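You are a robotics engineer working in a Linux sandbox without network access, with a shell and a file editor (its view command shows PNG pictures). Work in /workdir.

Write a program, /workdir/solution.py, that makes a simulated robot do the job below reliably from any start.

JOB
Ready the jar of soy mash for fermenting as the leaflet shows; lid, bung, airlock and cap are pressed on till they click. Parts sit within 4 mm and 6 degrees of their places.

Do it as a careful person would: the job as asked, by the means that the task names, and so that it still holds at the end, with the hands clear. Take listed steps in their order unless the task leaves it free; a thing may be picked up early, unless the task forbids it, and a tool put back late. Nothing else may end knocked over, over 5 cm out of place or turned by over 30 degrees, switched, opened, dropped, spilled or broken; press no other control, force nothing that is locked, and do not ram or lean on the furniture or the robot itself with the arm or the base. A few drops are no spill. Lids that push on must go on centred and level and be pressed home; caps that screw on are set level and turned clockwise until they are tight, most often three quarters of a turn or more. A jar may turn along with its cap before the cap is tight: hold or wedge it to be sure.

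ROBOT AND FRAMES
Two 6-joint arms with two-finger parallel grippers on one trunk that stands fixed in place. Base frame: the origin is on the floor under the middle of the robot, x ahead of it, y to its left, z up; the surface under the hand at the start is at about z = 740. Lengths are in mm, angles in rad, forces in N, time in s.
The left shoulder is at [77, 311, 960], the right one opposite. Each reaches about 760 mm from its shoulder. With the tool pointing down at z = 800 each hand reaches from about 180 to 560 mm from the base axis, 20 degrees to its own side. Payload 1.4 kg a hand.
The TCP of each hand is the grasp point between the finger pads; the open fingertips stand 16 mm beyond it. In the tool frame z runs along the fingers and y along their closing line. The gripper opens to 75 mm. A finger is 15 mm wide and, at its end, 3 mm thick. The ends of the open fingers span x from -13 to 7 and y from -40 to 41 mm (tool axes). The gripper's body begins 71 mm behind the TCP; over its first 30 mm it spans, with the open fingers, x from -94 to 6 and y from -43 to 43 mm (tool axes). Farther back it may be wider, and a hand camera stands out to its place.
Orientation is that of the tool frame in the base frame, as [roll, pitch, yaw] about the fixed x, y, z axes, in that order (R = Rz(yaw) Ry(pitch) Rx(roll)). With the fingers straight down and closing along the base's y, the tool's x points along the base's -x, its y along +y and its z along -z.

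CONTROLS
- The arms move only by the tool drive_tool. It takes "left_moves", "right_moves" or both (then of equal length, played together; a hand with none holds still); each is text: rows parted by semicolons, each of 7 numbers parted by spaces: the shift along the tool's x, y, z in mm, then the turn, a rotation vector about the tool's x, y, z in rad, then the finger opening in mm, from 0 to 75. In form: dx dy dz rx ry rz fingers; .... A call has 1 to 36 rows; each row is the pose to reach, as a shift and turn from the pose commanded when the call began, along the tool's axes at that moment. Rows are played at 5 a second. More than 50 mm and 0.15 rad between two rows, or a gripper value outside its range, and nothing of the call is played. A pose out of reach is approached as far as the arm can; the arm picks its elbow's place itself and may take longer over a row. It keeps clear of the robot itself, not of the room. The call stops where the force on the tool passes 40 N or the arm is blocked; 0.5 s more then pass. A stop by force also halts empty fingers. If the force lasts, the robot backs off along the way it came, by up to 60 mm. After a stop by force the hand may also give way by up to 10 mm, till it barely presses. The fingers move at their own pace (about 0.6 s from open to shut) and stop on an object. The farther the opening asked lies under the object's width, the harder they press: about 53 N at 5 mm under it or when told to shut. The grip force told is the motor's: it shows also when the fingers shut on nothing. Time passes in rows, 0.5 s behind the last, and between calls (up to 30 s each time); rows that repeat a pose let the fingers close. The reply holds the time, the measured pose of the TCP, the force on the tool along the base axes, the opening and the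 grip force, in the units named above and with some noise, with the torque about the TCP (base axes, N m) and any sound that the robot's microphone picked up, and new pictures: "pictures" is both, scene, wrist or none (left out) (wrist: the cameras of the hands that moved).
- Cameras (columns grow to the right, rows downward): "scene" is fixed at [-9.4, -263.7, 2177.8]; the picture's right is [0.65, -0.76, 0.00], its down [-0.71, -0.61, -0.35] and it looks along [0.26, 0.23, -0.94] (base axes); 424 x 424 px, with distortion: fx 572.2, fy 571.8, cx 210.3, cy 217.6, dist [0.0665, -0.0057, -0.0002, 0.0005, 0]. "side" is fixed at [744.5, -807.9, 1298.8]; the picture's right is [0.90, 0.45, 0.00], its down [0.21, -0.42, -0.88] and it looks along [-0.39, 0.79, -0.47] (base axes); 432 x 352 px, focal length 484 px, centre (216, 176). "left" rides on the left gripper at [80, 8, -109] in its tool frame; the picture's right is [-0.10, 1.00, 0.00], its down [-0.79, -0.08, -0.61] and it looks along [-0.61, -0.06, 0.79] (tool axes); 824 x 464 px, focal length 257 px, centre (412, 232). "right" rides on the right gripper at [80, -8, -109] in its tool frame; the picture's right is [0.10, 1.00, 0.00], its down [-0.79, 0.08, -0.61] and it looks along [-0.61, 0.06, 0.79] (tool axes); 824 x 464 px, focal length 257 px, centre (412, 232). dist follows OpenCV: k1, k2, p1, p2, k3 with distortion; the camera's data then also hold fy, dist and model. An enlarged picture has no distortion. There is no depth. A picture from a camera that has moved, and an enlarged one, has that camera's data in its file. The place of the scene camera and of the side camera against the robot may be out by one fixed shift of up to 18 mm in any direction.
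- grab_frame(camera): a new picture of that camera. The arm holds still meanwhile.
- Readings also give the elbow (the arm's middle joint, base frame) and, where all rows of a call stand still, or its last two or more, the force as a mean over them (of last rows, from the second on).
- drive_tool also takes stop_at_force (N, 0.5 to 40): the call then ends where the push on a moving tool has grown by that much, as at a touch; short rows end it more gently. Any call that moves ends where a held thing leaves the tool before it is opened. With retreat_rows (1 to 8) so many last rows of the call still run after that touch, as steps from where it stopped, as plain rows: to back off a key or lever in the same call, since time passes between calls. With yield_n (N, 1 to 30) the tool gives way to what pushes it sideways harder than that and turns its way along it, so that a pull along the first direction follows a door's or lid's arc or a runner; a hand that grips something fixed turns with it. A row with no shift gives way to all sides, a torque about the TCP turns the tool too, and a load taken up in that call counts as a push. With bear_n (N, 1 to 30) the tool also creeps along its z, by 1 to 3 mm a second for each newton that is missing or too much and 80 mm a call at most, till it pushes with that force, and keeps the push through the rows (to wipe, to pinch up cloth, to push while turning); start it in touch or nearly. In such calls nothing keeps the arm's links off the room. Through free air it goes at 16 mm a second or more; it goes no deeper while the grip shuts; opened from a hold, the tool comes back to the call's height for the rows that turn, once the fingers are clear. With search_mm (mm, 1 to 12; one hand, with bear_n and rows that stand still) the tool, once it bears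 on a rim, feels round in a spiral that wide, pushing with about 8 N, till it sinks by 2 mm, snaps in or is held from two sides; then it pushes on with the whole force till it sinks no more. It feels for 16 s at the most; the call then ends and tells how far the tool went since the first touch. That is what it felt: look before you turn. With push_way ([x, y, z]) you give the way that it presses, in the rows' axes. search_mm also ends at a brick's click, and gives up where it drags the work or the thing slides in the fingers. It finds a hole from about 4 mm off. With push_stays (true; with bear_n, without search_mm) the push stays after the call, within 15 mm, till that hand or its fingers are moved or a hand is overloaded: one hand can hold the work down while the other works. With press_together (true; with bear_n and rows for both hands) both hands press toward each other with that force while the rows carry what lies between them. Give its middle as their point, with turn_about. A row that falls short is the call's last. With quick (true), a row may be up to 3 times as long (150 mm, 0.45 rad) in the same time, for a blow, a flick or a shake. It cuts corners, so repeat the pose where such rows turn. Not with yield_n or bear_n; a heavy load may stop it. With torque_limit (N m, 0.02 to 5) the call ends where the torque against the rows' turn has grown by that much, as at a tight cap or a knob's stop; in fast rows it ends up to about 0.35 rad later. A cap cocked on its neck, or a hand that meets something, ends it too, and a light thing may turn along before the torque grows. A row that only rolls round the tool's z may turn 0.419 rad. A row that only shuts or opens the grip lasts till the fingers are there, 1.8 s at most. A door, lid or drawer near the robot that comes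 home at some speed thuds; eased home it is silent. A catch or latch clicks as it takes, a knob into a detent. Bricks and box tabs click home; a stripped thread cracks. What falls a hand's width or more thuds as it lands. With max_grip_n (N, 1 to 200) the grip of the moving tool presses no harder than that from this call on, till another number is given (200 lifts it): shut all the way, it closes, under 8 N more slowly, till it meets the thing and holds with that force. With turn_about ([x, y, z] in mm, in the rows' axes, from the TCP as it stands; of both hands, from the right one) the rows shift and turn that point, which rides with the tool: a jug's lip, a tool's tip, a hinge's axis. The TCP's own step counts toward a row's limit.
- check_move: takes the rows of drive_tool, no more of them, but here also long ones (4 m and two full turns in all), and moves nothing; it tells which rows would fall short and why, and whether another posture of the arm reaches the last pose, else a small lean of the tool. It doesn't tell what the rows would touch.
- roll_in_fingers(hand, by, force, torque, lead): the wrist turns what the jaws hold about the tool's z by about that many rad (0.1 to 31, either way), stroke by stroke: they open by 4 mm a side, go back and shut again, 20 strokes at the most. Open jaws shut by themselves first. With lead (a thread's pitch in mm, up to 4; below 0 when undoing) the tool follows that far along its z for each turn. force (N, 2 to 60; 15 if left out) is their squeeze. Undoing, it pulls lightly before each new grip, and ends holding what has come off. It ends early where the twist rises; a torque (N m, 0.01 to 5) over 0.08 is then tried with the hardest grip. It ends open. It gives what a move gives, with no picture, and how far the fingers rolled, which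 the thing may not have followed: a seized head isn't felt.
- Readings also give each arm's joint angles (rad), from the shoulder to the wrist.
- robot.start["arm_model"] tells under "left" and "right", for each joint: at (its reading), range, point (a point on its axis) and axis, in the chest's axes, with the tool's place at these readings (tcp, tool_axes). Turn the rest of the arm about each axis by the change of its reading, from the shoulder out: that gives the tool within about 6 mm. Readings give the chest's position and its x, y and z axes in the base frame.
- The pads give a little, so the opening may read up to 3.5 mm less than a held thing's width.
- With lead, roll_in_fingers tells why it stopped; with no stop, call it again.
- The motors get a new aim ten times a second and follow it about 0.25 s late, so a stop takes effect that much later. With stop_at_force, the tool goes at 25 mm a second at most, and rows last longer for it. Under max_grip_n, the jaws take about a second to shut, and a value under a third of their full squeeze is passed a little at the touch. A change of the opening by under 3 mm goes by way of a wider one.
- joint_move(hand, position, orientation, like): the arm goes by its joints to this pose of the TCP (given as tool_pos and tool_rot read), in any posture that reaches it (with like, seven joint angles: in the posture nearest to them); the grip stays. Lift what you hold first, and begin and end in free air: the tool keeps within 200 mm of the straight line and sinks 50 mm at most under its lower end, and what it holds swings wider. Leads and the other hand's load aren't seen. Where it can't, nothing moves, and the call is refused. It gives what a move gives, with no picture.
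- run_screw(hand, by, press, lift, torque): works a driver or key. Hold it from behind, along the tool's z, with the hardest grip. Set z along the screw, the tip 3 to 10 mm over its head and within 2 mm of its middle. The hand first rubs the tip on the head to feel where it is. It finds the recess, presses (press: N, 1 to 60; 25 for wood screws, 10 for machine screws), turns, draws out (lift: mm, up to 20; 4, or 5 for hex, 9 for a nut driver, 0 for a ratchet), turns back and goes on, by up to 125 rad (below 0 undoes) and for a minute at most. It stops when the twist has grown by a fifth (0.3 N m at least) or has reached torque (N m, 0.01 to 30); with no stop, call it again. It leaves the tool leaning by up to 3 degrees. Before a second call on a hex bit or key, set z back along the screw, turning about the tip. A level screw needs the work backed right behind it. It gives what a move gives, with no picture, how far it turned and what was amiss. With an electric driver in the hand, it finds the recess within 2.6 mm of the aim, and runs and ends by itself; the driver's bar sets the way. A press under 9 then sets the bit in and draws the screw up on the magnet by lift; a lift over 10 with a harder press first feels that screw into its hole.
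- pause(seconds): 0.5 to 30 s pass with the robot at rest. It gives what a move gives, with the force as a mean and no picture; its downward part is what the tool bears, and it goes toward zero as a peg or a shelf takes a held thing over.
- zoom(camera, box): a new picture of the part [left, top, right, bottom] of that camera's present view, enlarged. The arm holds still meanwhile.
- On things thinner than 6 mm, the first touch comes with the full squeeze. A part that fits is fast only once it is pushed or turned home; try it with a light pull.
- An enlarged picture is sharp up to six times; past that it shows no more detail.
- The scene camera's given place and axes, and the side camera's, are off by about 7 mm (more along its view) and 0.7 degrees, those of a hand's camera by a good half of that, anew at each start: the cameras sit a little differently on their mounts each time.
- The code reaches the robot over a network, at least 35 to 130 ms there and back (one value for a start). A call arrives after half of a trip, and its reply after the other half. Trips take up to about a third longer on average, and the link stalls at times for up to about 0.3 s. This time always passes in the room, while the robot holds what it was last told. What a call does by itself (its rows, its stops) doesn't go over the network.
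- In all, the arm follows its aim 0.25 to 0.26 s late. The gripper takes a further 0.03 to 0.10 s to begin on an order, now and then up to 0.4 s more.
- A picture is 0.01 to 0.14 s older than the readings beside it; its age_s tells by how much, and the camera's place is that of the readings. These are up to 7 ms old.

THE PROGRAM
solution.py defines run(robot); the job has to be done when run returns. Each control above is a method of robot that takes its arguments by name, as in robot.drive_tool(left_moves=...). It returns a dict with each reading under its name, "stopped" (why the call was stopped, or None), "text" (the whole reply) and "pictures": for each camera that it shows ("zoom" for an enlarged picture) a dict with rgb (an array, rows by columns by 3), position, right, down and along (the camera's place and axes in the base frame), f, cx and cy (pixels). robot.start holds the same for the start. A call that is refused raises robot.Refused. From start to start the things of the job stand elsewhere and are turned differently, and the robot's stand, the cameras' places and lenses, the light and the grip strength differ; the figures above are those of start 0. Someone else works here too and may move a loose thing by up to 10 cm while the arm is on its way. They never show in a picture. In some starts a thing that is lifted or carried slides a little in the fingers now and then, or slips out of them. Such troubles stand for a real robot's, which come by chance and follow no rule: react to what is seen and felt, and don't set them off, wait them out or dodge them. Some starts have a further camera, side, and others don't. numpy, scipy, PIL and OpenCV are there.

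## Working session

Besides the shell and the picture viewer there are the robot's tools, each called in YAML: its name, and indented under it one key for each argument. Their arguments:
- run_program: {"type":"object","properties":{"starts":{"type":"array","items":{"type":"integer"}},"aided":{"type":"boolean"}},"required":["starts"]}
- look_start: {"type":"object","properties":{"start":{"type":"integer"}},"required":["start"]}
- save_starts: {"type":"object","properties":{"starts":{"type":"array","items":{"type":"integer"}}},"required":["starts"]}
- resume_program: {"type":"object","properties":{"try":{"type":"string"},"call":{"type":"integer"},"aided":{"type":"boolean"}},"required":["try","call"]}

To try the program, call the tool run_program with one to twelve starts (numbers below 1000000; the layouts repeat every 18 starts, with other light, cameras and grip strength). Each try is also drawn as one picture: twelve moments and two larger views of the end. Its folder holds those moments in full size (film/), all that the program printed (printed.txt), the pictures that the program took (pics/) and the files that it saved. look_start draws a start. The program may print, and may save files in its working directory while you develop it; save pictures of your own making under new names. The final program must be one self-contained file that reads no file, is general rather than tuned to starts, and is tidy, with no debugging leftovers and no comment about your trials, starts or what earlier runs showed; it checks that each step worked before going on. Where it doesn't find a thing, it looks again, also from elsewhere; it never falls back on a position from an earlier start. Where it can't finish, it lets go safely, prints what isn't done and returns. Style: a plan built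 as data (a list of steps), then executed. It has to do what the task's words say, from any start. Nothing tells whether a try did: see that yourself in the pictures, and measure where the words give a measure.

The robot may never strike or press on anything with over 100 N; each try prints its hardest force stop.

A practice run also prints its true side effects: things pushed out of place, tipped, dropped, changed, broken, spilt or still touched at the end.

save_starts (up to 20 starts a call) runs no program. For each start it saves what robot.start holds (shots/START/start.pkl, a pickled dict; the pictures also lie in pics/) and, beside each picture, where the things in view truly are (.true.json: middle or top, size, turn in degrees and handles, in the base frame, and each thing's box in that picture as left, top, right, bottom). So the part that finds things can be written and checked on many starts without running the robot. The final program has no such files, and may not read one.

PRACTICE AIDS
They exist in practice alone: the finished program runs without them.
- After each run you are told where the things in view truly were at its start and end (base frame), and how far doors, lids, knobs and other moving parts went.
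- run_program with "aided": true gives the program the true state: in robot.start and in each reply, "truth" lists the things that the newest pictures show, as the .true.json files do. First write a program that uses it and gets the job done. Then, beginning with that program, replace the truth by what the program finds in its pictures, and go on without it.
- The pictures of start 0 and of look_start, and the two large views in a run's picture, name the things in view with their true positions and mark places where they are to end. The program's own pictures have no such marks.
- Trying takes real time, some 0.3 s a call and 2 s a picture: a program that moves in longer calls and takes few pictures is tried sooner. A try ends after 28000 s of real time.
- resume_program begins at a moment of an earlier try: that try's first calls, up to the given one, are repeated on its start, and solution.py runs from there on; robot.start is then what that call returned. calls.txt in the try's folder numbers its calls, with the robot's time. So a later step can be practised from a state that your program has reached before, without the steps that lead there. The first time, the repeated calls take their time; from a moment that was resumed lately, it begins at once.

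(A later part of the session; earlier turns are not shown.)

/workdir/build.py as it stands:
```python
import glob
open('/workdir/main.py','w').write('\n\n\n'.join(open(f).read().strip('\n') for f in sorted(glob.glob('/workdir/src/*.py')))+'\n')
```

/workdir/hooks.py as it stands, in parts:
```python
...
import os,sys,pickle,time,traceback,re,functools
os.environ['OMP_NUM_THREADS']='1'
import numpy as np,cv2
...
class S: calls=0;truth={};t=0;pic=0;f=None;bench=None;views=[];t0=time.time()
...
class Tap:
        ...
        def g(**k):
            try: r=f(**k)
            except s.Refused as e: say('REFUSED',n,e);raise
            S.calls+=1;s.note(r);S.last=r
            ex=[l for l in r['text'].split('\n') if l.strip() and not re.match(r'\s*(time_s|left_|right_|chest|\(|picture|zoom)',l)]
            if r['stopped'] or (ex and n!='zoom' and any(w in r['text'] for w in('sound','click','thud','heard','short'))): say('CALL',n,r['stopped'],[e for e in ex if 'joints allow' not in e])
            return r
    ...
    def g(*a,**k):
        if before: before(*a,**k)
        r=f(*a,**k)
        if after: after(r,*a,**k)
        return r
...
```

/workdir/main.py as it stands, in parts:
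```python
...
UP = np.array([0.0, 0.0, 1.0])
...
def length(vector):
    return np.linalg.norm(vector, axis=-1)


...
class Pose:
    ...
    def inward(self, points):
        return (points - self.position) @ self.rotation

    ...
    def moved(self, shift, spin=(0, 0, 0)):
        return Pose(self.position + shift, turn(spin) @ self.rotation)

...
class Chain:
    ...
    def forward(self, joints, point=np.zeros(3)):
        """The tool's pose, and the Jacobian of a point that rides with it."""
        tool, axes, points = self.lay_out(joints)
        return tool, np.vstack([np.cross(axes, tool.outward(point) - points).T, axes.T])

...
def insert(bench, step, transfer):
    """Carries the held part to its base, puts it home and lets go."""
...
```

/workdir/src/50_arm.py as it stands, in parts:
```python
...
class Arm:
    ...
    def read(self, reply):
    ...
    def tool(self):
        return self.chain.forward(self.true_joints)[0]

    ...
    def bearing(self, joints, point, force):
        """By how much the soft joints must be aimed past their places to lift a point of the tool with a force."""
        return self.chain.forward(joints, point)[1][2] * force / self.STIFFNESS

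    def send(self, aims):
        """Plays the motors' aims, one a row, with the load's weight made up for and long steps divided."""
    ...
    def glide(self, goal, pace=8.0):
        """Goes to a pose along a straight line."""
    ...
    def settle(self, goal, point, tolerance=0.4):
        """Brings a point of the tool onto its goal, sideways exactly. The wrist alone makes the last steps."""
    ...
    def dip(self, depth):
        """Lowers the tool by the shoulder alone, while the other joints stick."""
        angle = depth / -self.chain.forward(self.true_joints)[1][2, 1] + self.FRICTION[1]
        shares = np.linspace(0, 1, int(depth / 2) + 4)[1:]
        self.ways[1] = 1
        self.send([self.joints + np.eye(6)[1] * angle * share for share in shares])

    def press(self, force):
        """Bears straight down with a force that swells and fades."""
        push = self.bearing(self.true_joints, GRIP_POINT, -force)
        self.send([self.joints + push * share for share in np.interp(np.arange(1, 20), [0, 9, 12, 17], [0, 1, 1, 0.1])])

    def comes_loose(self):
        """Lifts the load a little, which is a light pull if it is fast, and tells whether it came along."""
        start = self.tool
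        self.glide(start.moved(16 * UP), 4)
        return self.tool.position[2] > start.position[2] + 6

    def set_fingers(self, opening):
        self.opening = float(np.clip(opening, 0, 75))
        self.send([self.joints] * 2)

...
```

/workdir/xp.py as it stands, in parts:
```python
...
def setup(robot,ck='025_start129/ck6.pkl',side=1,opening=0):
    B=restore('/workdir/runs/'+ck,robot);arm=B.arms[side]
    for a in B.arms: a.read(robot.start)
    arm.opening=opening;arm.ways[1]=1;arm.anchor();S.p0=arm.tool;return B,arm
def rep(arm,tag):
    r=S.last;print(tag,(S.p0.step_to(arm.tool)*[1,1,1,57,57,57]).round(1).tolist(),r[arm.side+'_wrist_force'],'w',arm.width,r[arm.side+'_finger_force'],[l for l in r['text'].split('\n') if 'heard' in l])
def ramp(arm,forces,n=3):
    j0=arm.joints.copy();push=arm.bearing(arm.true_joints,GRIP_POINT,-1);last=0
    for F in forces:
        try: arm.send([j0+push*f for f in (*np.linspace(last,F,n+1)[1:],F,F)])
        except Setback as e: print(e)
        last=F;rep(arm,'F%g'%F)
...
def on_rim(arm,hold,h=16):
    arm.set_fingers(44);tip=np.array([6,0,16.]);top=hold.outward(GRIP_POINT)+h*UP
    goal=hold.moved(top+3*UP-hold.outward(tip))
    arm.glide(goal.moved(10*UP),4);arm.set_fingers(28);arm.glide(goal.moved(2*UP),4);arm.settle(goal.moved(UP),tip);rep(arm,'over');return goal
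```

resume_program:
  try: "025_start129"
  call: 271

```text
start 129: the program crashed; ended at 617 s after 34 calls; force stops 0; side effects: none; picture: runs/031_start129/film.png
truly, at the start (base frame, mm): mash jar middle [554.0, 52.0, 800.0], turned -83.0 degrees; pressing plate middle [676.0, 345.0, 763.0], turned 27.0 degrees; stoneware weight middle [473.0, 385.0, 758.0], turned -90.0 degrees; stoneware weight middle [473.0, 295.0, 758.0], turned -90.0 degrees; sealing ring middle [568.0, 215.0, 754.0], turned -90.0 degrees; airlock float middle [464.0, -41.0, 754.0], turned 8.0 degrees; dial thermometer middle [623.0, -342.0, 766.0], turned 174.0 degrees; jar lid middle [614.0, -125.0, 765.0], turned 91.0 degrees; bored bung middle [460.0, -213.0, 761.0], turned -100.0 degrees; airlock middle [399.0, -134.0, 773.0], turned 116.0 degrees; airlock cap middle [396.0, -312.0, 747.0], turned 179.0 degrees; weight board middle [533.0, 290.0, 745.0], turned -90.0 degrees
truly, at the end (base frame, mm): mash jar middle [538.0, 78.0, 800.0], turned -78.0 degrees; pressing plate middle [533.0, 92.0, 829.0], turned -3.0 degrees; stoneware weight middle [533.0, 91.0, 835.0], turned -115.0 degrees; stoneware weight middle [533.0, 93.0, 819.0], turned -94.0 degrees; sealing ring middle [561.0, 276.0, 754.0], turned -90.0 degrees; airlock float middle [464.0, -41.0, 754.0], turned 8.0 degrees; dial thermometer middle [623.0, -342.0, 766.0], turned 174.0 degrees; jar lid middle [535.0, 94.0, 865.0], turned 115.0 degrees; bored bung middle [433.0, 286.0, 761.0], turned -68.0 degrees; airlock middle [420.0, 290.0, 781.0], turned 140.0 degrees; airlock cap middle [396.0, -312.0, 747.0], turned 179.0 degrees; weight board middle [533.0, 290.0, 745.0],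 turned -90.0 degrees; jar leaflet middle [789.0, 47.0, 873.0], turned -89.0 degrees; airlock board middle [533.0, -210.0, 765.0], turned -90.0 degrees
grip4 [-0.0, 0.1, -0.0, -0.0, -0.0, 0.1] [0.6, -0.8, 0.1] w 33.8 6.3 []
grip4 [-0.0, 0.1, 0.1, -0.0, -0.0, 0.1] [0.1, -1.4, 0.7] w 33.8 7.1 []
F1 [-0.2, -0.3, -0.2, -0.0, 0.1, 0.1] [1.5, 0.8, 0.8] w 33.8 7.0 []
F2 [-0.3, -0.7, -0.6, -0.1, 0.1, 0.1] [-1.4, -1.2, 2.4] w 33.8 7.0 []
F3 [-0.6, -0.7, -1.0, -0.1, 0.2, 0.2] [0.2, 0.9, 2.2] w 33.8 7.4 []
F4 [-1.4, -1.0, -2.2, -0.3, 0.4, 0.2] [1.0, -0.7, 2.4] w 33.8 6.3 ['heard: snap, pop']
F5 [-1.2, -1.0, -2.7, -0.3, 0.4, 0.2] [-0.4, -0.8, 4.1] w 33.8 6.6 []
F6 [-1.8, -0.5, -3.1, -0.4, 0.4, 0.2] [0.9, 1.2, 5.0] w 33.8 6.1 []
F0 [-0.2, 0.1, -0.0, -0.1, 0.2, 0.2] [-3.7, -2.0, -1.6] w 33.8 6.1 []
open [-0.2, 0.0, 0.1, -0.1, 0.2, 0.2] [-0.1, 0.0, -0.4] w 43.6 0.0 []
beside [-0.1, 0.1, -2.2, -0.0, -0.0, 0.1] [-2.2, -1.9, 0.0] w 43.6 0.1 []
1.0: went 4.1 F -0.70 False; 1.7: went 8.6 F -0.96 False; 2.4: went 10.5 F -1.46 False; 3.1: went 11.9 F -1.87 False; 3.8: went 13.6 F -2.46 False; 4.5: went 14.3 F -3.07 False; 5.2: went 15.5 F -3.80 False; 5.9: went 16.7 F -4.22 False; 6.6: went 17.7 F -4.72 False; 7.3: went 25.1 F -4.57 False; 8.0: went 26.4 F -5.13 False; 8.7: went 27.1 F -5.89 False; 9.4: went 30.2 F -6.38 False; 10.1: went 34.5 F -6.96 False; 10.8: went 52.5 F -5.59 False; 11.5: went 53.4 F -6.12 False; 12.2: went 54.7 F -6.37 False; Traceback (most recent call last):
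  File "<frozen runpy>", line 203, in _run_module_as_main
  File "<frozen runpy>", line 88, in _run_code
  File "solution.py", line 12, in run
    aim=j0+push*F;arm.send([aim]*3)
                  ~~~~~~~~^^^^^^^^^
  File "/workdir/main.py", line 1068, in send
    raise Setback(f"the {self.side} arm did not get there ({reply['stopped'] or 'out of reach'})")
main.Setback: the right arm did not get there (stopped in row 3 (right hand): the held thing left the tool; the commanded pose is now the measured one)
```

```bash
cd /workdir; cat > solution.py <<'E'
import sys,os
os.environ['OMP_NUM_THREADS']='1'
sys.path.insert(0,'/workdir')
from xp import *
def run(robot):
    B,arm=setup(robot);hold=arm.tool
    goal=on_rim(arm,hold)
    arm.dip(4);rep(arm,'dip');ramp(arm,(3,4,0))
    arm.glide(goal.moved(8*UP),4);arm.set_fingers(44);arm.glide(hold.moved(6*UP),4);arm.settle(hold.moved(6*UP),GRIP_POINT);rep(arm,'beside')
    j0=arm.joints.copy();J=arm.chain.forward(arm.true_joints,GRIP_POINT)[1];push=J[:3].T@arm.tool.rotation[:,1]/arm.STIFFNESS
    for F in np.arange(1,7,.6):
        aim=j0+push*F;arm.send([aim]*3)
        print('%.1f: went %.1f F %.2f'%(F,S.p0.inward(arm.tool.position)[1],(abs(aim-arm.joints)[4]-0.007)*1e4/length(J[:3,4])),'pop' in S.last['text'],end='; ')
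        if 'pop' in S.last['text']: break
    arm.glide(hold.moved(-UP),3);arm.settle(hold.moved(-UP),GRIP_POINT);arm.set_fingers(0);rep(arm,'regrip');g=arm.tool
    arm.glide(g.moved(60*UP),3);rep(arm,'up');arm.glide(g.moved(15*UP),3);arm.settle(g.moved(14*UP),GRIP_POINT);arm.dip(8);rep(arm,'down')
    goal=on_rim(arm,hold);arm.dip(4);ramp(arm,(3,6,10,14,0))
E
```

```text
(no output)
```

resume_program:
  try: "025_start129"
  call: 271

```text
start 129: the program ran to its end; ended at 667 s after 62 calls; force stops 0; side effects: jar airlock is still touched; picture: runs/032_start129/film.png
truly, at the start (base frame, mm): mash jar middle [554.0, 52.0, 800.0], turned -83.0 degrees; pressing plate middle [676.0, 345.0, 763.0], turned 27.0 degrees; stoneware weight middle [473.0, 385.0, 758.0], turned -90.0 degrees; stoneware weight middle [473.0, 295.0, 758.0], turned -90.0 degrees; sealing ring middle [568.0, 215.0, 754.0], turned -90.0 degrees; airlock float middle [464.0, -41.0, 754.0], turned 8.0 degrees; dial thermometer middle [623.0, -342.0, 766.0], turned 174.0 degrees; jar lid middle [614.0, -125.0, 765.0], turned 91.0 degrees; bored bung middle [460.0, -213.0, 761.0], turned -100.0 degrees; airlock middle [399.0, -134.0, 773.0], turned 116.0 degrees; airlock cap middle [396.0, -312.0, 747.0], turned 179.0 degrees; weight board middle [533.0, 290.0, 745.0], turned -90.0 degrees
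truly, at the end (base frame, mm): mash jar middle [554.0, 52.0, 800.0], turned -83.0 degrees; pressing plate middle [550.0, 67.0, 829.0], turned -7.0 degrees; stoneware weight middle [549.0, 67.0, 835.0], turned -119.0 degrees; stoneware weight middle [550.0, 68.0, 819.0], turned -98.0 degrees; sealing ring middle [561.0, 276.0, 754.0], turned -90.0 degrees; airlock float middle [464.0, -41.0, 754.0], turned 8.0 degrees; dial thermometer middle [623.0, -342.0, 766.0], turned 174.0 degrees; jar lid middle [553.0, 68.0, 865.0], turned 111.0 degrees; bored bung middle [553.0, 68.0, 881.0], turned -70.0 degrees; airlock middle [553.0, 68.0, 905.0], turned 135.0 degrees; airlock cap middle [396.0, -312.0, 747.0], turned 179.0 degrees; weight board middle [533.0, 290.0, 745.0], turned -90.0 degrees; jar leaflet middle [789.0, 47.0, 873.0], turned -89.0 degrees; airlock board middle [533.0, -210.0, 765.0], turned -90.0 degrees
over [-1.0, -0.8, 26.9, -0.3, 0.5, 0.2] [-1.1, -0.7, -0.2] w 28.2 0.0 []
dip [-1.5, -0.9, 24.2, -0.5, 0.7, 0.3] [-1.0, -1.4, 0.9] w 28.2 0.0 []
F3 [-1.7, -1.8, 23.3, -0.6, 0.9, 0.3] [-0.4, -1.9, 1.8] w 28.2 0.0 []
F4 [-2.7, -1.8, 22.2, -0.8, 1.1, 0.3] [-0.1, 0.6, 3.6] w 28.2 0.1 ['heard: snap']
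F0 [-1.3, -2.2, 24.7, -0.6, 0.8, 0.2] [0.6, 0.6, -0.5] w 28.2 0.0 []
beside [0.3, -0.1, 5.3, 0.0, -0.2, -0.0] [0.8, 0.1, 1.5] w 43.9 0.1 []
1.0: went 3.5 F 0.09 False; 1.6: went 7.6 F 0.27 False; 2.2: went 8.1 F 0.79 False; 2.8: went 8.5 F 1.42 False; 3.4: went 8.8 F 1.86 False; 4.0: went 9.1 F 2.43 False; 4.6: went 15.6 F 2.31 True; regrip [-0.5, 0.6, -2.9, -0.1, -0.2, -0.1] [1.6, 0.8, -0.3] w 32.7 54.2 []
up [-1.6, -0.7, 53.6, -0.3, 0.1, 0.0] [-0.6, -1.3, -2.0] w 32.7 54.1 []
down [-0.2, -0.8, 4.6, 0.1, -0.7, -0.1] [1.1, 0.6, 1.0] w 32.7 54.2 []
over [-1.1, -0.3, 28.4, 0.0, -0.2, -0.1] [1.4, 1.5, 1.2] w 28.3 0.1 []
F3 [-2.7, -0.5, 23.1, -0.4, 0.4, 0.0] [-2.2, -1.4, 1.6] w 28.3 0.1 []
F6 [-3.1, -1.3, 21.4, -0.6, 0.6, -0.1] [-0.6, -0.9, 5.1] w 28.3 0.1 []
F10 [-3.6, -1.1, 19.7, -0.7, 0.6, 0.0] [3.2, 0.3, 10.7] w 28.3 0.0 []
the right arm did not get there (stopped in row 5 (right hand): the arm was blocked (hand on something outside); the commanded pose is now the measured one)
F14 [0.3, 1.6, 24.8, 0.3, -0.5, -0.1] [0.4, 0.3, 0.1] w 28.3 0.0 []
F0 [-2.3, -0.6, 23.0, -0.3, 0.3, -0.0] [2.3, 0.6, 1.8] w 28.3 0.1 []
```

```bash
cd /workdir; grep heard runs/032_start129/trace.txt
```

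```text
[251 593] CALL drive_tool None ['heard: snap']
[264 610] CALL drive_tool None ['heard: pop']
```

```bash
cd /workdir
python3 - <<'E'
a='/workdir/src/50_arm.py'
s=open(a).read();i=s.index('    def press(');j=s.index('    def comes_loose')
s=s[:i]+'''    def press(self, force):
        """Bears straight down with the fingertips, with a force that swells and fades."""
        push, slip = self.bearing(self.true_joints, FINGERTIP, -force), np.eye(6)[1] * self.FRICTION[1]
        swell = [self.joints + push * share + slip for share in np.linspace(0, 1.25, 11).clip(max=1)]
        fade = [self.joints + push * share - slip for share in np.linspace(0.8, -0.2, 6).clip(0)]
        self.send(swell + fade + [self.joints])

'''+s[j:]
s=s.replace("PALM = ","FINGERTIP = np.array([6.0, 0.0, 16.0])\nPALM = ",1)
open(a,'w').write(s)
E
python3 build.py; cat > solution.py <<'E'
import sys,os
os.environ['OMP_NUM_THREADS']='1'
sys.path.insert(0,'/workdir')
from xp import *
def run(robot):
    B,arm=setup(robot);hold=arm.tool;rng=np.random.default_rng(1)
    goal=on_rim(arm,hold)
    for F in 2,3,4,4,6,6,6,8,8,10,10,14,14,18,22:
        g=goal.moved(np.r_[rng.uniform(-.8,.8,2),0]);arm.glide(g.moved(6*UP),4);arm.glide(g,3);arm.settle(g,FINGERTIP);gap=arm.tool.position[2]-g.position[2]+3
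        arm.dip(gap);z=arm.tool.position[2]-g.position[2]+3
        try: arm.press(F)
        except Setback as e: print('blocked')
        rep(arm,'F%d gap %.1f>%.1f'%(F,gap,z))
        if 'pop' in S.last['text']: break
E
```

```text
(no output)
```

resume_program:
  try: "025_start129"
  call: 271

```text
start 129: the program ran to its end; ended at 810 s after 148 calls; force stops 0; side effects: none; picture: runs/033_start129/film.png
truly, at the start (base frame, mm): mash jar middle [554.0, 52.0, 800.0], turned -83.0 degrees; pressing plate middle [676.0, 345.0, 763.0], turned 27.0 degrees; stoneware weight middle [473.0, 385.0, 758.0], turned -90.0 degrees; stoneware weight middle [473.0, 295.0, 758.0], turned -90.0 degrees; sealing ring middle [568.0, 215.0, 754.0], turned -90.0 degrees; airlock float middle [464.0, -41.0, 754.0], turned 8.0 degrees; dial thermometer middle [623.0, -342.0, 766.0], turned 174.0 degrees; jar lid middle [614.0, -125.0, 765.0], turned 91.0 degrees; bored bung middle [460.0, -213.0, 761.0], turned -100.0 degrees; airlock middle [399.0, -134.0, 773.0], turned 116.0 degrees; airlock cap middle [396.0, -312.0, 747.0], turned 179.0 degrees; weight board middle [533.0, 290.0, 745.0], turned -90.0 degrees
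truly, at the end (base frame, mm): mash jar middle [554.0, 52.0, 800.0], turned -83.0 degrees; pressing plate middle [550.0, 67.0, 829.0], turned -7.0 degrees; stoneware weight middle [549.0, 67.0, 835.0], turned -119.0 degrees; stoneware weight middle [550.0, 68.0, 819.0], turned -98.0 degrees; sealing ring middle [561.0, 276.0, 754.0], turned -90.0 degrees; airlock float middle [464.0, -41.0, 754.0], turned 8.0 degrees; dial thermometer middle [623.0, -342.0, 766.0], turned 174.0 degrees; jar lid middle [553.0, 68.0, 865.0], turned 111.0 degrees; bored bung middle [553.0, 68.0, 881.0], turned -80.0 degrees; airlock middle [553.0, 68.0, 905.0], turned 126.0 degrees; airlock cap middle [396.0, -312.0, 747.0], turned 179.0 degrees; weight board middle [533.0, 290.0, 745.0], turned -90.0 degrees; jar leaflet middle [789.0, 47.0, 873.0], turned -89.0 degrees; airlock board middle [533.0, -210.0, 765.0], turned -90.0 degrees
over [-0.7, -0.9, 27.9, 0.1, 0.1, 0.3] [-1.6, -1.2, -1.8] w 28.0 0.0 []
F2 gap 3.0>1.4 [-0.1, 0.4, 24.7, 0.2, 0.4, 0.5] [0.4, -1.0, -1.2] w 28.0 0.0 []
F3 gap 1.5>1.1 [-1.0, -1.3, 24.2, 0.5, 0.2, 0.3] [-3.2, -0.8, -1.2] w 28.0 0.0 ['heard: snap']
F4 gap 2.8>-0.5 [0.0, -0.4, 23.9, 0.1, 0.5, 0.2] [4.1, 2.6, 2.2] w 28.0 0.1 []
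F4 gap 4.4>-0.2 [1.9, 0.9, 23.9, 0.1, 0.1, 0.1] [0.0, -0.5, -0.6] w 28.0 0.0 []
F6 gap 2.6>2.7 [-0.4, -2.7, 24.3, -0.3, 0.7, -0.1] [2.0, 2.2, 0.0] w 28.0 0.0 []
F6 gap 1.6>-0.2 [0.2, -0.3, 24.1, 0.5, 0.1, 0.4] [-2.2, -2.0, -0.4] w 28.0 0.1 []
F6 gap 4.8>0.2 [-0.2, -0.6, 24.3, -0.2, 0.6, -0.1] [3.3, 2.3, 0.9] w 28.0 0.0 []
F8 gap 2.5>-0.1 [1.0, 0.9, 23.6, -0.0, 0.2, -0.1] [-2.2, -2.1, -1.3] w 28.0 0.3 []
F8 gap 5.2>-0.1 [-0.8, -0.3, 23.8, 0.1, 0.7, 0.3] [-4.6, -3.3, -1.1] w 28.0 0.0 []
F10 gap 3.2>0.2 [-1.8, 1.0, 24.4, 0.3, 0.5, 0.5] [-2.6, -1.0, 0.2] w 28.0 0.1 []
F10 gap 4.7>1.4 [1.4, 1.7, 24.3, 0.4, 0.3, 0.5] [3.7, 2.0, 1.8] w 28.0 0.0 []
F14 gap 3.6>-0.0 [0.5, 0.4, 23.6, -0.2, 0.6, 0.4] [1.8, 1.0, 0.0] w 28.0 0.1 []
F14 gap 2.8>2.9 [1.5, 0.7, 27.0, -0.4, 0.7, 0.1] [-6.9, -5.0, -2.3] w 28.0 0.1 []
F18 gap 5.6>-0.5 [1.4, -0.5, 25.9, -0.1, 0.3, -0.1] [-4.8, -2.6, -1.3] w 28.0 0.0 []
F22 gap 5.1>-0.5 [3.6, 0.2, 28.5, 0.2, 0.4, -0.2] [1.5, -0.1, -0.1] w 28.0 0.0 []
```

```bash
cd /workdir; grep heard runs/033_start129/trace.txt
```

```text
[263 614] CALL drive_tool None ['heard: snap']
```

```bash
cd /workdir && ls && wc -l src/* && cat src/25_shapes.py src/50_arm.py
```

```text
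__pycache__
ba.py
build.py
dev.py
dev_solution.py
dimfit.py
dims.py
fits004.pkl
hooks.py
kin.py
ld.py
load.py
main.py
mont.py
old
pics
plot.py
runs
sh.py
shapes.py
shots
solution.py
src
start0
t1.py
t10.py
t11.py
t12.py
t13.py
t14.py
t2.py
t3.py
t4.py
t5.py
t6.py
t7.py
t8.py
t9.py
tr.sh
truths.py
vis.py
xp.py
  193 src/10_geometry.py
  328 src/20_vision.py
  100 src/25_shapes.py
   66 src/30_cameras.py
   73 src/35_world.py
  180 src/40_survey.py
  204 src/50_arm.py
  215 src/60_bench.py
  135 src/70_planning.py
  180 src/80_work.py
   23 src/90_run.py
 1697 total
# ---------------------------------------------------------------------------------- the things and the plan

def tube(inner, outer, low, high):
    return [(inner, low), (outer, low), (outer, high), (inner, high)]


@dataclass
class Colour:
    """A colour against the table's: the logarithms of red to green, blue to green and brightness."""

    mean: tuple
    spread: tuple

    def likeness(self, tints):
        return (1 / (1 + (((tints - np.float32(self.mean)) / np.float32(self.spread)) ** 2).sum(-1) ** 2))


@dataclass
class Site:
    """Where the fingers take a part: at a height on its axis, or so far aside of it; and how wide it is there."""

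    height: float
    width: float
    aside: float = 0.0
    cost: float = 0.0


@dataclass(eq=False)
class Thing:
    """A thing on the table; rests lists the tilts, in degrees, at which it can lie there."""

    name: str
    shape: Shape
    colour: Colour
    weight: float = 0.0
    sites: tuple = ()
    rests: tuple = (0,)
    clear: bool = False


@dataclass
class Step:
    """Puts a part on the axis of its base. The heights are those of the part's foot over the base's foot."""

    part: Thing
    base: Thing
    entry: float  # where it could first touch
    seat: float  # where it is home
    slide: float = 0.0  # how far above its seat it may be let go
    clicks: bool = False

    @property
    def depth(self):
        """How far the part must be led in."""
        return self.entry - self.seat - self.slide


CLOTH = Colour((0, 0, -0.05), (0.06, 0.06, 0.6))
WOOD = Colour((0.19, -0.14, 0.15), (0.14, 0.12, 0.4))
WHITE = Colour((0.14, 0.08, 0.3), (0.09, 0.09, 0.35))
BROWN = Colour((0.5, -0.35, -0.6), (0.3, 0.25, 0.5))
GREY = Colour((0.155, 0.025, -0.03), (0.07, 0.06, 0.3))

JAR = Thing("jar", Shape(tube(53.2, 54, 63, 73), tube(0, 49.7, 4.5, 67.5)), Colour((0.38, -0.13, -0.4), (0.3, 0.25, 0.5)))
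GLASS = Shape([(0, 0), (54, 0), (54, 100.5), (46.5, 100.5), (46.5, 120), (43, 120), (43, 67.5), (0, 67.5)])
SLEEVE = Thing("sleeve", Shape(tube(2.8, 8, 10, 75.5)), Colour((0.1, 0.05, 0.1), (0.15, 0.12, 0.6)))
SLEEVE_OFFSET = 79.2
LOW_POST = Thing("low post", Shape(tube(5, 12, 0, 20)), BROWN)
HIGH_POST = Thing("high post", Shape(tube(3, 10, 0, 40)), BROWN)
PLATE = Thing("pressing plate", Shape([(0, 0), (39.5, 0), (41.5, 2), (41.5, 5), (6, 5), (6, 46), (5, 47), (0, 47)]),
              WHITE, 0.36, (Site(39, 12),))
WEIGHTS = [Thing(name, Shape([(6.9, 0), (27, 0), (27, 16), (7.9, 16), (6.9, 15)]), GREY, 0.77, (Site(15, 54),))
           for name in ("first weight", "second weight")]
RING = Thing("sealing ring", Shape([(49, 0), (53.8, 0), (53.8, 9), (48, 9), (48, 1)]),
             Colour((0.75, -0.53, -0.4), (0.3, 0.22, 0.5)), 0.2, (Site(11.5, 6, 51), Site(11.5, 6, -51)))
LID = Thing("lid", Shape([(10.3, 10), (47.5, 10), (47.5, 0), (52.5, 0), (52.5, 14), (25, 14), (25, 30), (11.1, 30), (10.3, 29.2)]),
            WHITE, 0.85, (Site(25, 50),))
BUNG = Thing("bung", Shape([(4.9, 0), (9.2, 0), (10, 0.8), (10, 11), (15, 11), (15, 22), (5.5, 22), (4.9, 21.4)]),
             Colour((0.14, 0.08, -1.4), (0.15, 0.15, 0.7)), 0.1, (Site(21.5, 30), Site(17, 30, cost=1)), (0, 90, 180))
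AIRLOCK = Thing("airlock", Shape([(0, 0), (3.35, 0), (4.55, 1.2), (4.55, 20.6), (17, 20.6), (17, 66), (14, 66), (14, 24), (0, 24)]),
                Colour((0.07, 0.09, -0.08), (0.09, 0.07, 0.35)), 0.18, (Site(50, 34), Site(42, 34, cost=1)), (0, 90, 180), clear=True)
FLOAT = Thing("float", Shape([(0, 0), (11, 0), (11, 27), (10, 28), (0, 28)]),
              Colour((-0.55, -0.4, -0.1), (0.38, 0.25, 0.6)), 0.05, (Site(25, 22), Site(17, 22, cost=1)), (0, 90))
CAP = Thing("cap", Shape([(0, 10), (17.5, 10), (17.5, 0), (21, 0), (21, 13), (20, 14), (0, 14)]),
            Colour((1.15, -0.08, -0.9), (0.55, 0.25, 0.7)), 0.1, (Site(11.5, 42), Site(7, 42, cost=1)), (0, 90, 180))
THERMOMETER = Thing("thermometer", Shape([(0, 0), (1, 0), (2.5, 3.5), (2.5, 54), (15, 54), (16, 55), (16, 66.2), (15, 67.2), (0, 67.2)]),
                    Colour((0.14, 0.05, -0.1), (0.09, 0.1, 0.9)), 0.25, (Site(60.5, 32), Site(40, 5, cost=2), Site(28, 5, cost=3)), (90, 180))

PLAN = [
    Step(PLATE, JAR, entry=120, seat=67.5, slide=6),
    Step(WEIGHTS[0], PLATE, entry=47, seat=5, slide=28),
    Step(WEIGHTS[1], PLATE, entry=47, seat=21, slide=16),
    Step(RING, JAR, entry=120, seat=100.5, slide=19),
    Step(LID, JAR, entry=120, seat=110, clicks=True),
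    Step(BUNG, LID, entry=30, seat=19, clicks=True),
    Step(AIRLOCK, BUNG, entry=22, seat=1.4, clicks=True),
    Step(FLOAT, AIRLOCK, entry=66, seat=26, slide=30),
    Step(CAP, AIRLOCK, entry=66, seat=56, clicks=True),
    Step(THERMOMETER, SLEEVE, entry=75.5, seat=21.5, slide=36),
]
# ---------------------------------------------------------------------------------- arms

GRIP_POINT = np.array([1.0, 0.0, 10.0])
FINGERTIP = np.array([6.0, 0.0, 16.0])
PALM = Shape(tube(0, 65, 0, 200))
PALM_SEAT = Pose([-44, 0, -271])
CAMERA_HOUSING = Shape(tube(0, 22, 0, 28))
CAMERA_HOUSING_SEAT = Pose([85, 0, -131])
TRUNK = [(Shape(tube(0, 55, 0, 270)), Pose([x, y, TABLE])) for x, y in ((60, 300), (0, 0), (60, -300))]
ARM_THICKNESS = 112


def hand_cloud(opening):
    """Points all over a hand, in the tool's frame."""
    sections = [Fingers(opening).section(side, back) for side in (1, -1) for back in (0, 4, 8, 13, 19, 26, 35, 46, 60, 78)]
    fingers = [np.linspace(corners[:2], corners[2:], int(np.ptp(corners[:, 0]) / 9) + 2).reshape(-1, 3) for corners in sections]
    palm = itertools.product(np.linspace(-94, 8, 6), np.linspace(-58, 58, 7), (-71, -103, -135))
    camera = itertools.product((25, 48, 71, 99), (-20, 0, 20), (-103, -131))
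    wrist = itertools.product((-80, -8), (-40, 0, 40), (-170, -220, -270))
    return np.vstack([*fingers, *palm, *camera, *wrist])


HAND = Cloud(np.vstack([hand_cloud(75), hand_cloud(20)]))


def hand_screens(tool):
    return [(PALM, tool * PALM_SEAT), (CAMERA_HOUSING, tool * CAMERA_HOUSING_SEAT)]


class Arm:
    """Moves one arm to true tool poses, making up for its calibration and its joints' friction."""

    STIFFNESS = np.array([80, 80, 80, 10, 10, 10]) * 1000.0
    FRICTION = np.array([4.5, 14, 10, 9, 7, 6]) * 1e-3
    LEVERS = np.array([500, 450, 400, 300, 250, 200])

    def __init__(self, robot, side):
        self.robot, self.side = robot, side
        self.rig = ArmRig(robot.start, side)
        self.chain = self.rig.chain
        self.ways = np.ones(6)
        self.kicks = np.tile(1.4 * self.FRICTION, (2, 1))
        self.opening = 75.0
        self.clicks = 0
        self.load = self.load_seat = self.hold = None
        self.outward = 1 if side == "left" else -1
        self.parking = Pose([280, 450 * self.outward, 990], tool_rotation(0, 0))
        self.read(robot.start)
        self.command, self.adrift = self.reading, True

    def anchor(self):
        """Commands the very pose that was last read, so that the rows to come have a known origin."""
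        angles = Rotation.from_matrix(self.reading.rotation).as_euler("xyz")
        with contextlib.suppress(self.robot.Refused):
            reply = self.robot.joint_move(hand=self.side, position=self.reading.position.tolist(),
                                          orientation=angles.tolist(), like=np.insert(self.joints, 2, 0).tolist())
            self.command, self.adrift = self.reading, False
            self.read(reply)

    def read(self, reply):
        rotation = Rotation.from_euler("xyz", reply[self.side + "_tool_rot"]).as_matrix()
        self.reading = Pose(reply[self.side + "_tool_pos"], rotation)
        coarse = np.array(reply[self.side + "_joint angles"])[Chain.JOINTS]
        self.joints = self.chain.inverse(self.reading, coarse)[0]
        self.width = reply[self.side + "_gripper_width"]
        self.force = np.array(reply[self.side + "_wrist_force"])
        self.clicks += "snap" in reply["text"] or "click" in reply["text"]

    @property
    def true_joints(self):
        return self.rig.true_joints(self.joints, self.ways)

    @property
    def posture(self):
        return self.joints.copy(), self.ways.copy()

    @property
    def tool(self):
        return self.chain.forward(self.true_joints)[0]

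    @property
    def cloud(self):
        """Points on the hand and its load, in the tool's frame."""
        if self.load is None:
            return hand_cloud(self.opening)
        return np.vstack([hand_cloud(self.width), self.load_seat.outward(self.load.shape.skin)])

    def elbow_room(self, joints, links):
        """The room that the arm would have at some joint angles, beside the links of the other."""
        return length(self.chain.links(joints)[:, None] - links).min() - ARM_THICKNESS

    def bearing(self, joints, point, force):
        """By how much the soft joints must be aimed past their places to lift a point of the tool with a force."""
        return self.chain.forward(joints, point)[1][2] * force / self.STIFFNESS

    def send(self, aims):
        """Plays the motors' aims, one a row, with the load's weight made up for and long steps divided."""
        if self.load:
            aims = [aim + self.bearing(aim, self.load_seat.at(self.load.shape.middle), self.load.weight) for aim in aims]
        poses, commands = [], [self.chain.forward(aim)[0] for aim in aims]
        for before, after in zip([self.command] + commands, commands):
            step = before.step_to(after)
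            count = int(max(length(step[:3]) / 48, length(step[3:]) / 0.14)) + 1
            poses += [before.toward(after, i / count) for i in range(1, count)] + [after]
        for first in range(0, len(poses), 36):
            batch = poses[first:first + 36]
            steps = [self.command.inverse() * pose for pose in batch]
            rows = [np.r_[step.position, turn_vector(step.rotation), self.opening] for step in steps]
            text = "; ".join(" ".join(f"{number:.5f}" for number in row) for row in rows)
            try:
                reply = self.robot.drive_tool(**{self.side + "_moves": text})
            except self.robot.Refused as refusal:
                raise Setback(f"the {self.side} arm refused a move: {refusal}") from refusal
            self.read(reply)
            if reply["stopped"] or "out of reach" in reply["text"]:
                self.command, self.adrift = self.reading, True
                raise Setback(f"the {self.side} arm did not get there ({reply['stopped'] or 'out of reach'})")
            self.command = batch[-1]

    def follow(self, path):
        """Leads the joints through true angles, each aimed past its goal by its friction while it moves."""
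        last, aims, lead = self.true_joints, [], np.zeros(6)
        for joints in path:
            moving = abs(joints - last) > 3e-3
            self.ways = np.where(moving, np.sign(joints - last), self.ways)
            last, lead = np.where(moving, joints, last), np.where(moving, self.ways * self.FRICTION, lead)
            aims.append(self.rig.read_joints(joints, self.ways) + lead)
        self.send(aims + [aims[-1], aims[-1] - lead])

    def reach(self, goal):
        """The true joint angles for a tool pose, or None if it lies beyond comfortable reach."""
        joints = self.chain.solve(goal)
        return joints if joints is not None and self.chain.spare(joints - self.rig.values[:6]).min() > 0.08 else None

    def travel(self, stations):
        """Goes through some sets of joint angles, easing in and out of each."""
        if self.adrift:
            self.anchor()
        path = []
        for start, end in zip([self.true_joints] + stations, stations):
            shares = np.linspace(0, 1, int(length((end - start) * self.LEVERS) / 25) + 3)[1:]
            path += [start + (end - start) * share ** 2 * (3 - 2 * share) for share in shares]
        self.follow(path)

    def glide(self, goal, pace=8.0):
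        """Goes to a pose along a straight line."""
        tool, joints, path = self.tool, self.true_joints, []
        distance = length(tool.step_to(goal) * [1, 1, 1, 200, 200, 200])
        for share in np.linspace(0, 1, int(distance / pace) + 2)[1:]:
            joints = self.chain.inverse(tool.toward(goal, share), joints)[0]
            path.append(joints)
        self.follow(path)

    def settle(self, goal, point, tolerance=0.4):
        """Brings a point of the tool onto its goal, sideways exactly. The wrist alone makes the last steps."""
        for _ in range(12):
            tool, jacobian = self.chain.forward(self.true_joints, point)
            miss, step = (tool * Pose(point)).step_to(goal * Pose(point)), np.zeros(6)
            if length(miss[:2]) > 4 or length(miss[3:5]) > 1.8 * DEGREE:
                step = np.linalg.solve(jacobian, miss)
            elif length(miss[:2]) > tolerance or not -3 < miss[2] < 1.5:
                step[[1, 3, 4]] = np.linalg.lstsq(jacobian[:3, [1, 3, 4]], miss[:3], rcond=0.05)[0]
                step *= abs(step) * length(jacobian[:3].T) > [0, 1.5, 0, 0.6 * tolerance, 0.6 * tolerance, 0]
            if not step.any():
                return
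            self.kick(step)

    def kick(self, step):
        """Moves sticking joints a little, by a short pulse whose size is learnt."""
        before, which = self.joints, ((step > 0).astype(int), np.arange(6))
        self.send([before + step + np.sign(step) * self.kicks[which]] + [before + step] * 2)
        gone = self.joints - before
        self.ways = np.where(abs(gone) > 4e-3, np.sign(gone), self.ways)
        short = np.clip((step - gone) * np.sign(step), -0.005, 0.005)
        self.kicks[which] = np.clip(self.kicks[which] + short, 0, 4 * self.FRICTION)

    def dip(self, depth):
        """Lowers the tool by the shoulder alone, while the other joints stick."""
        angle = depth / -self.chain.forward(self.true_joints)[1][2, 1] + self.FRICTION[1]
        shares = np.linspace(0, 1, int(depth / 2) + 4)[1:]
        self.ways[1] = 1
        self.send([self.joints + np.eye(6)[1] * angle * share for share in shares])

    def press(self, force):
        """Bears straight down with the fingertips, with a force that swells and fades."""
        push, slip = self.bearing(self.true_joints, FINGERTIP, -force), np.eye(6)[1] * self.FRICTION[1]
        swell = [self.joints + push * share + slip for share in np.linspace(0, 1.25, 11).clip(max=1)]
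        fade = [self.joints + push * share - slip for share in np.linspace(0.8, -0.2, 6).clip(0)]
        self.send(swell + fade + [self.joints])

    def comes_loose(self):
        """Lifts the load a little, which is a light pull if it is fast, and tells whether it came along."""
        start = self.tool
        self.glide(start.moved(16 * UP), 4)
        return self.tool.position[2] > start.position[2] + 6

    def set_fingers(self, opening):
        self.opening = float(np.clip(opening, 0, 75))
        self.send([self.joints] * 2)

    def grips(self, site):
        """Shuts the fingers and tells whether they have something as wide as a site between them."""
        self.set_fingers(0)
        return max(site.width - 5, 0.8) < self.width < site.width + 2
```

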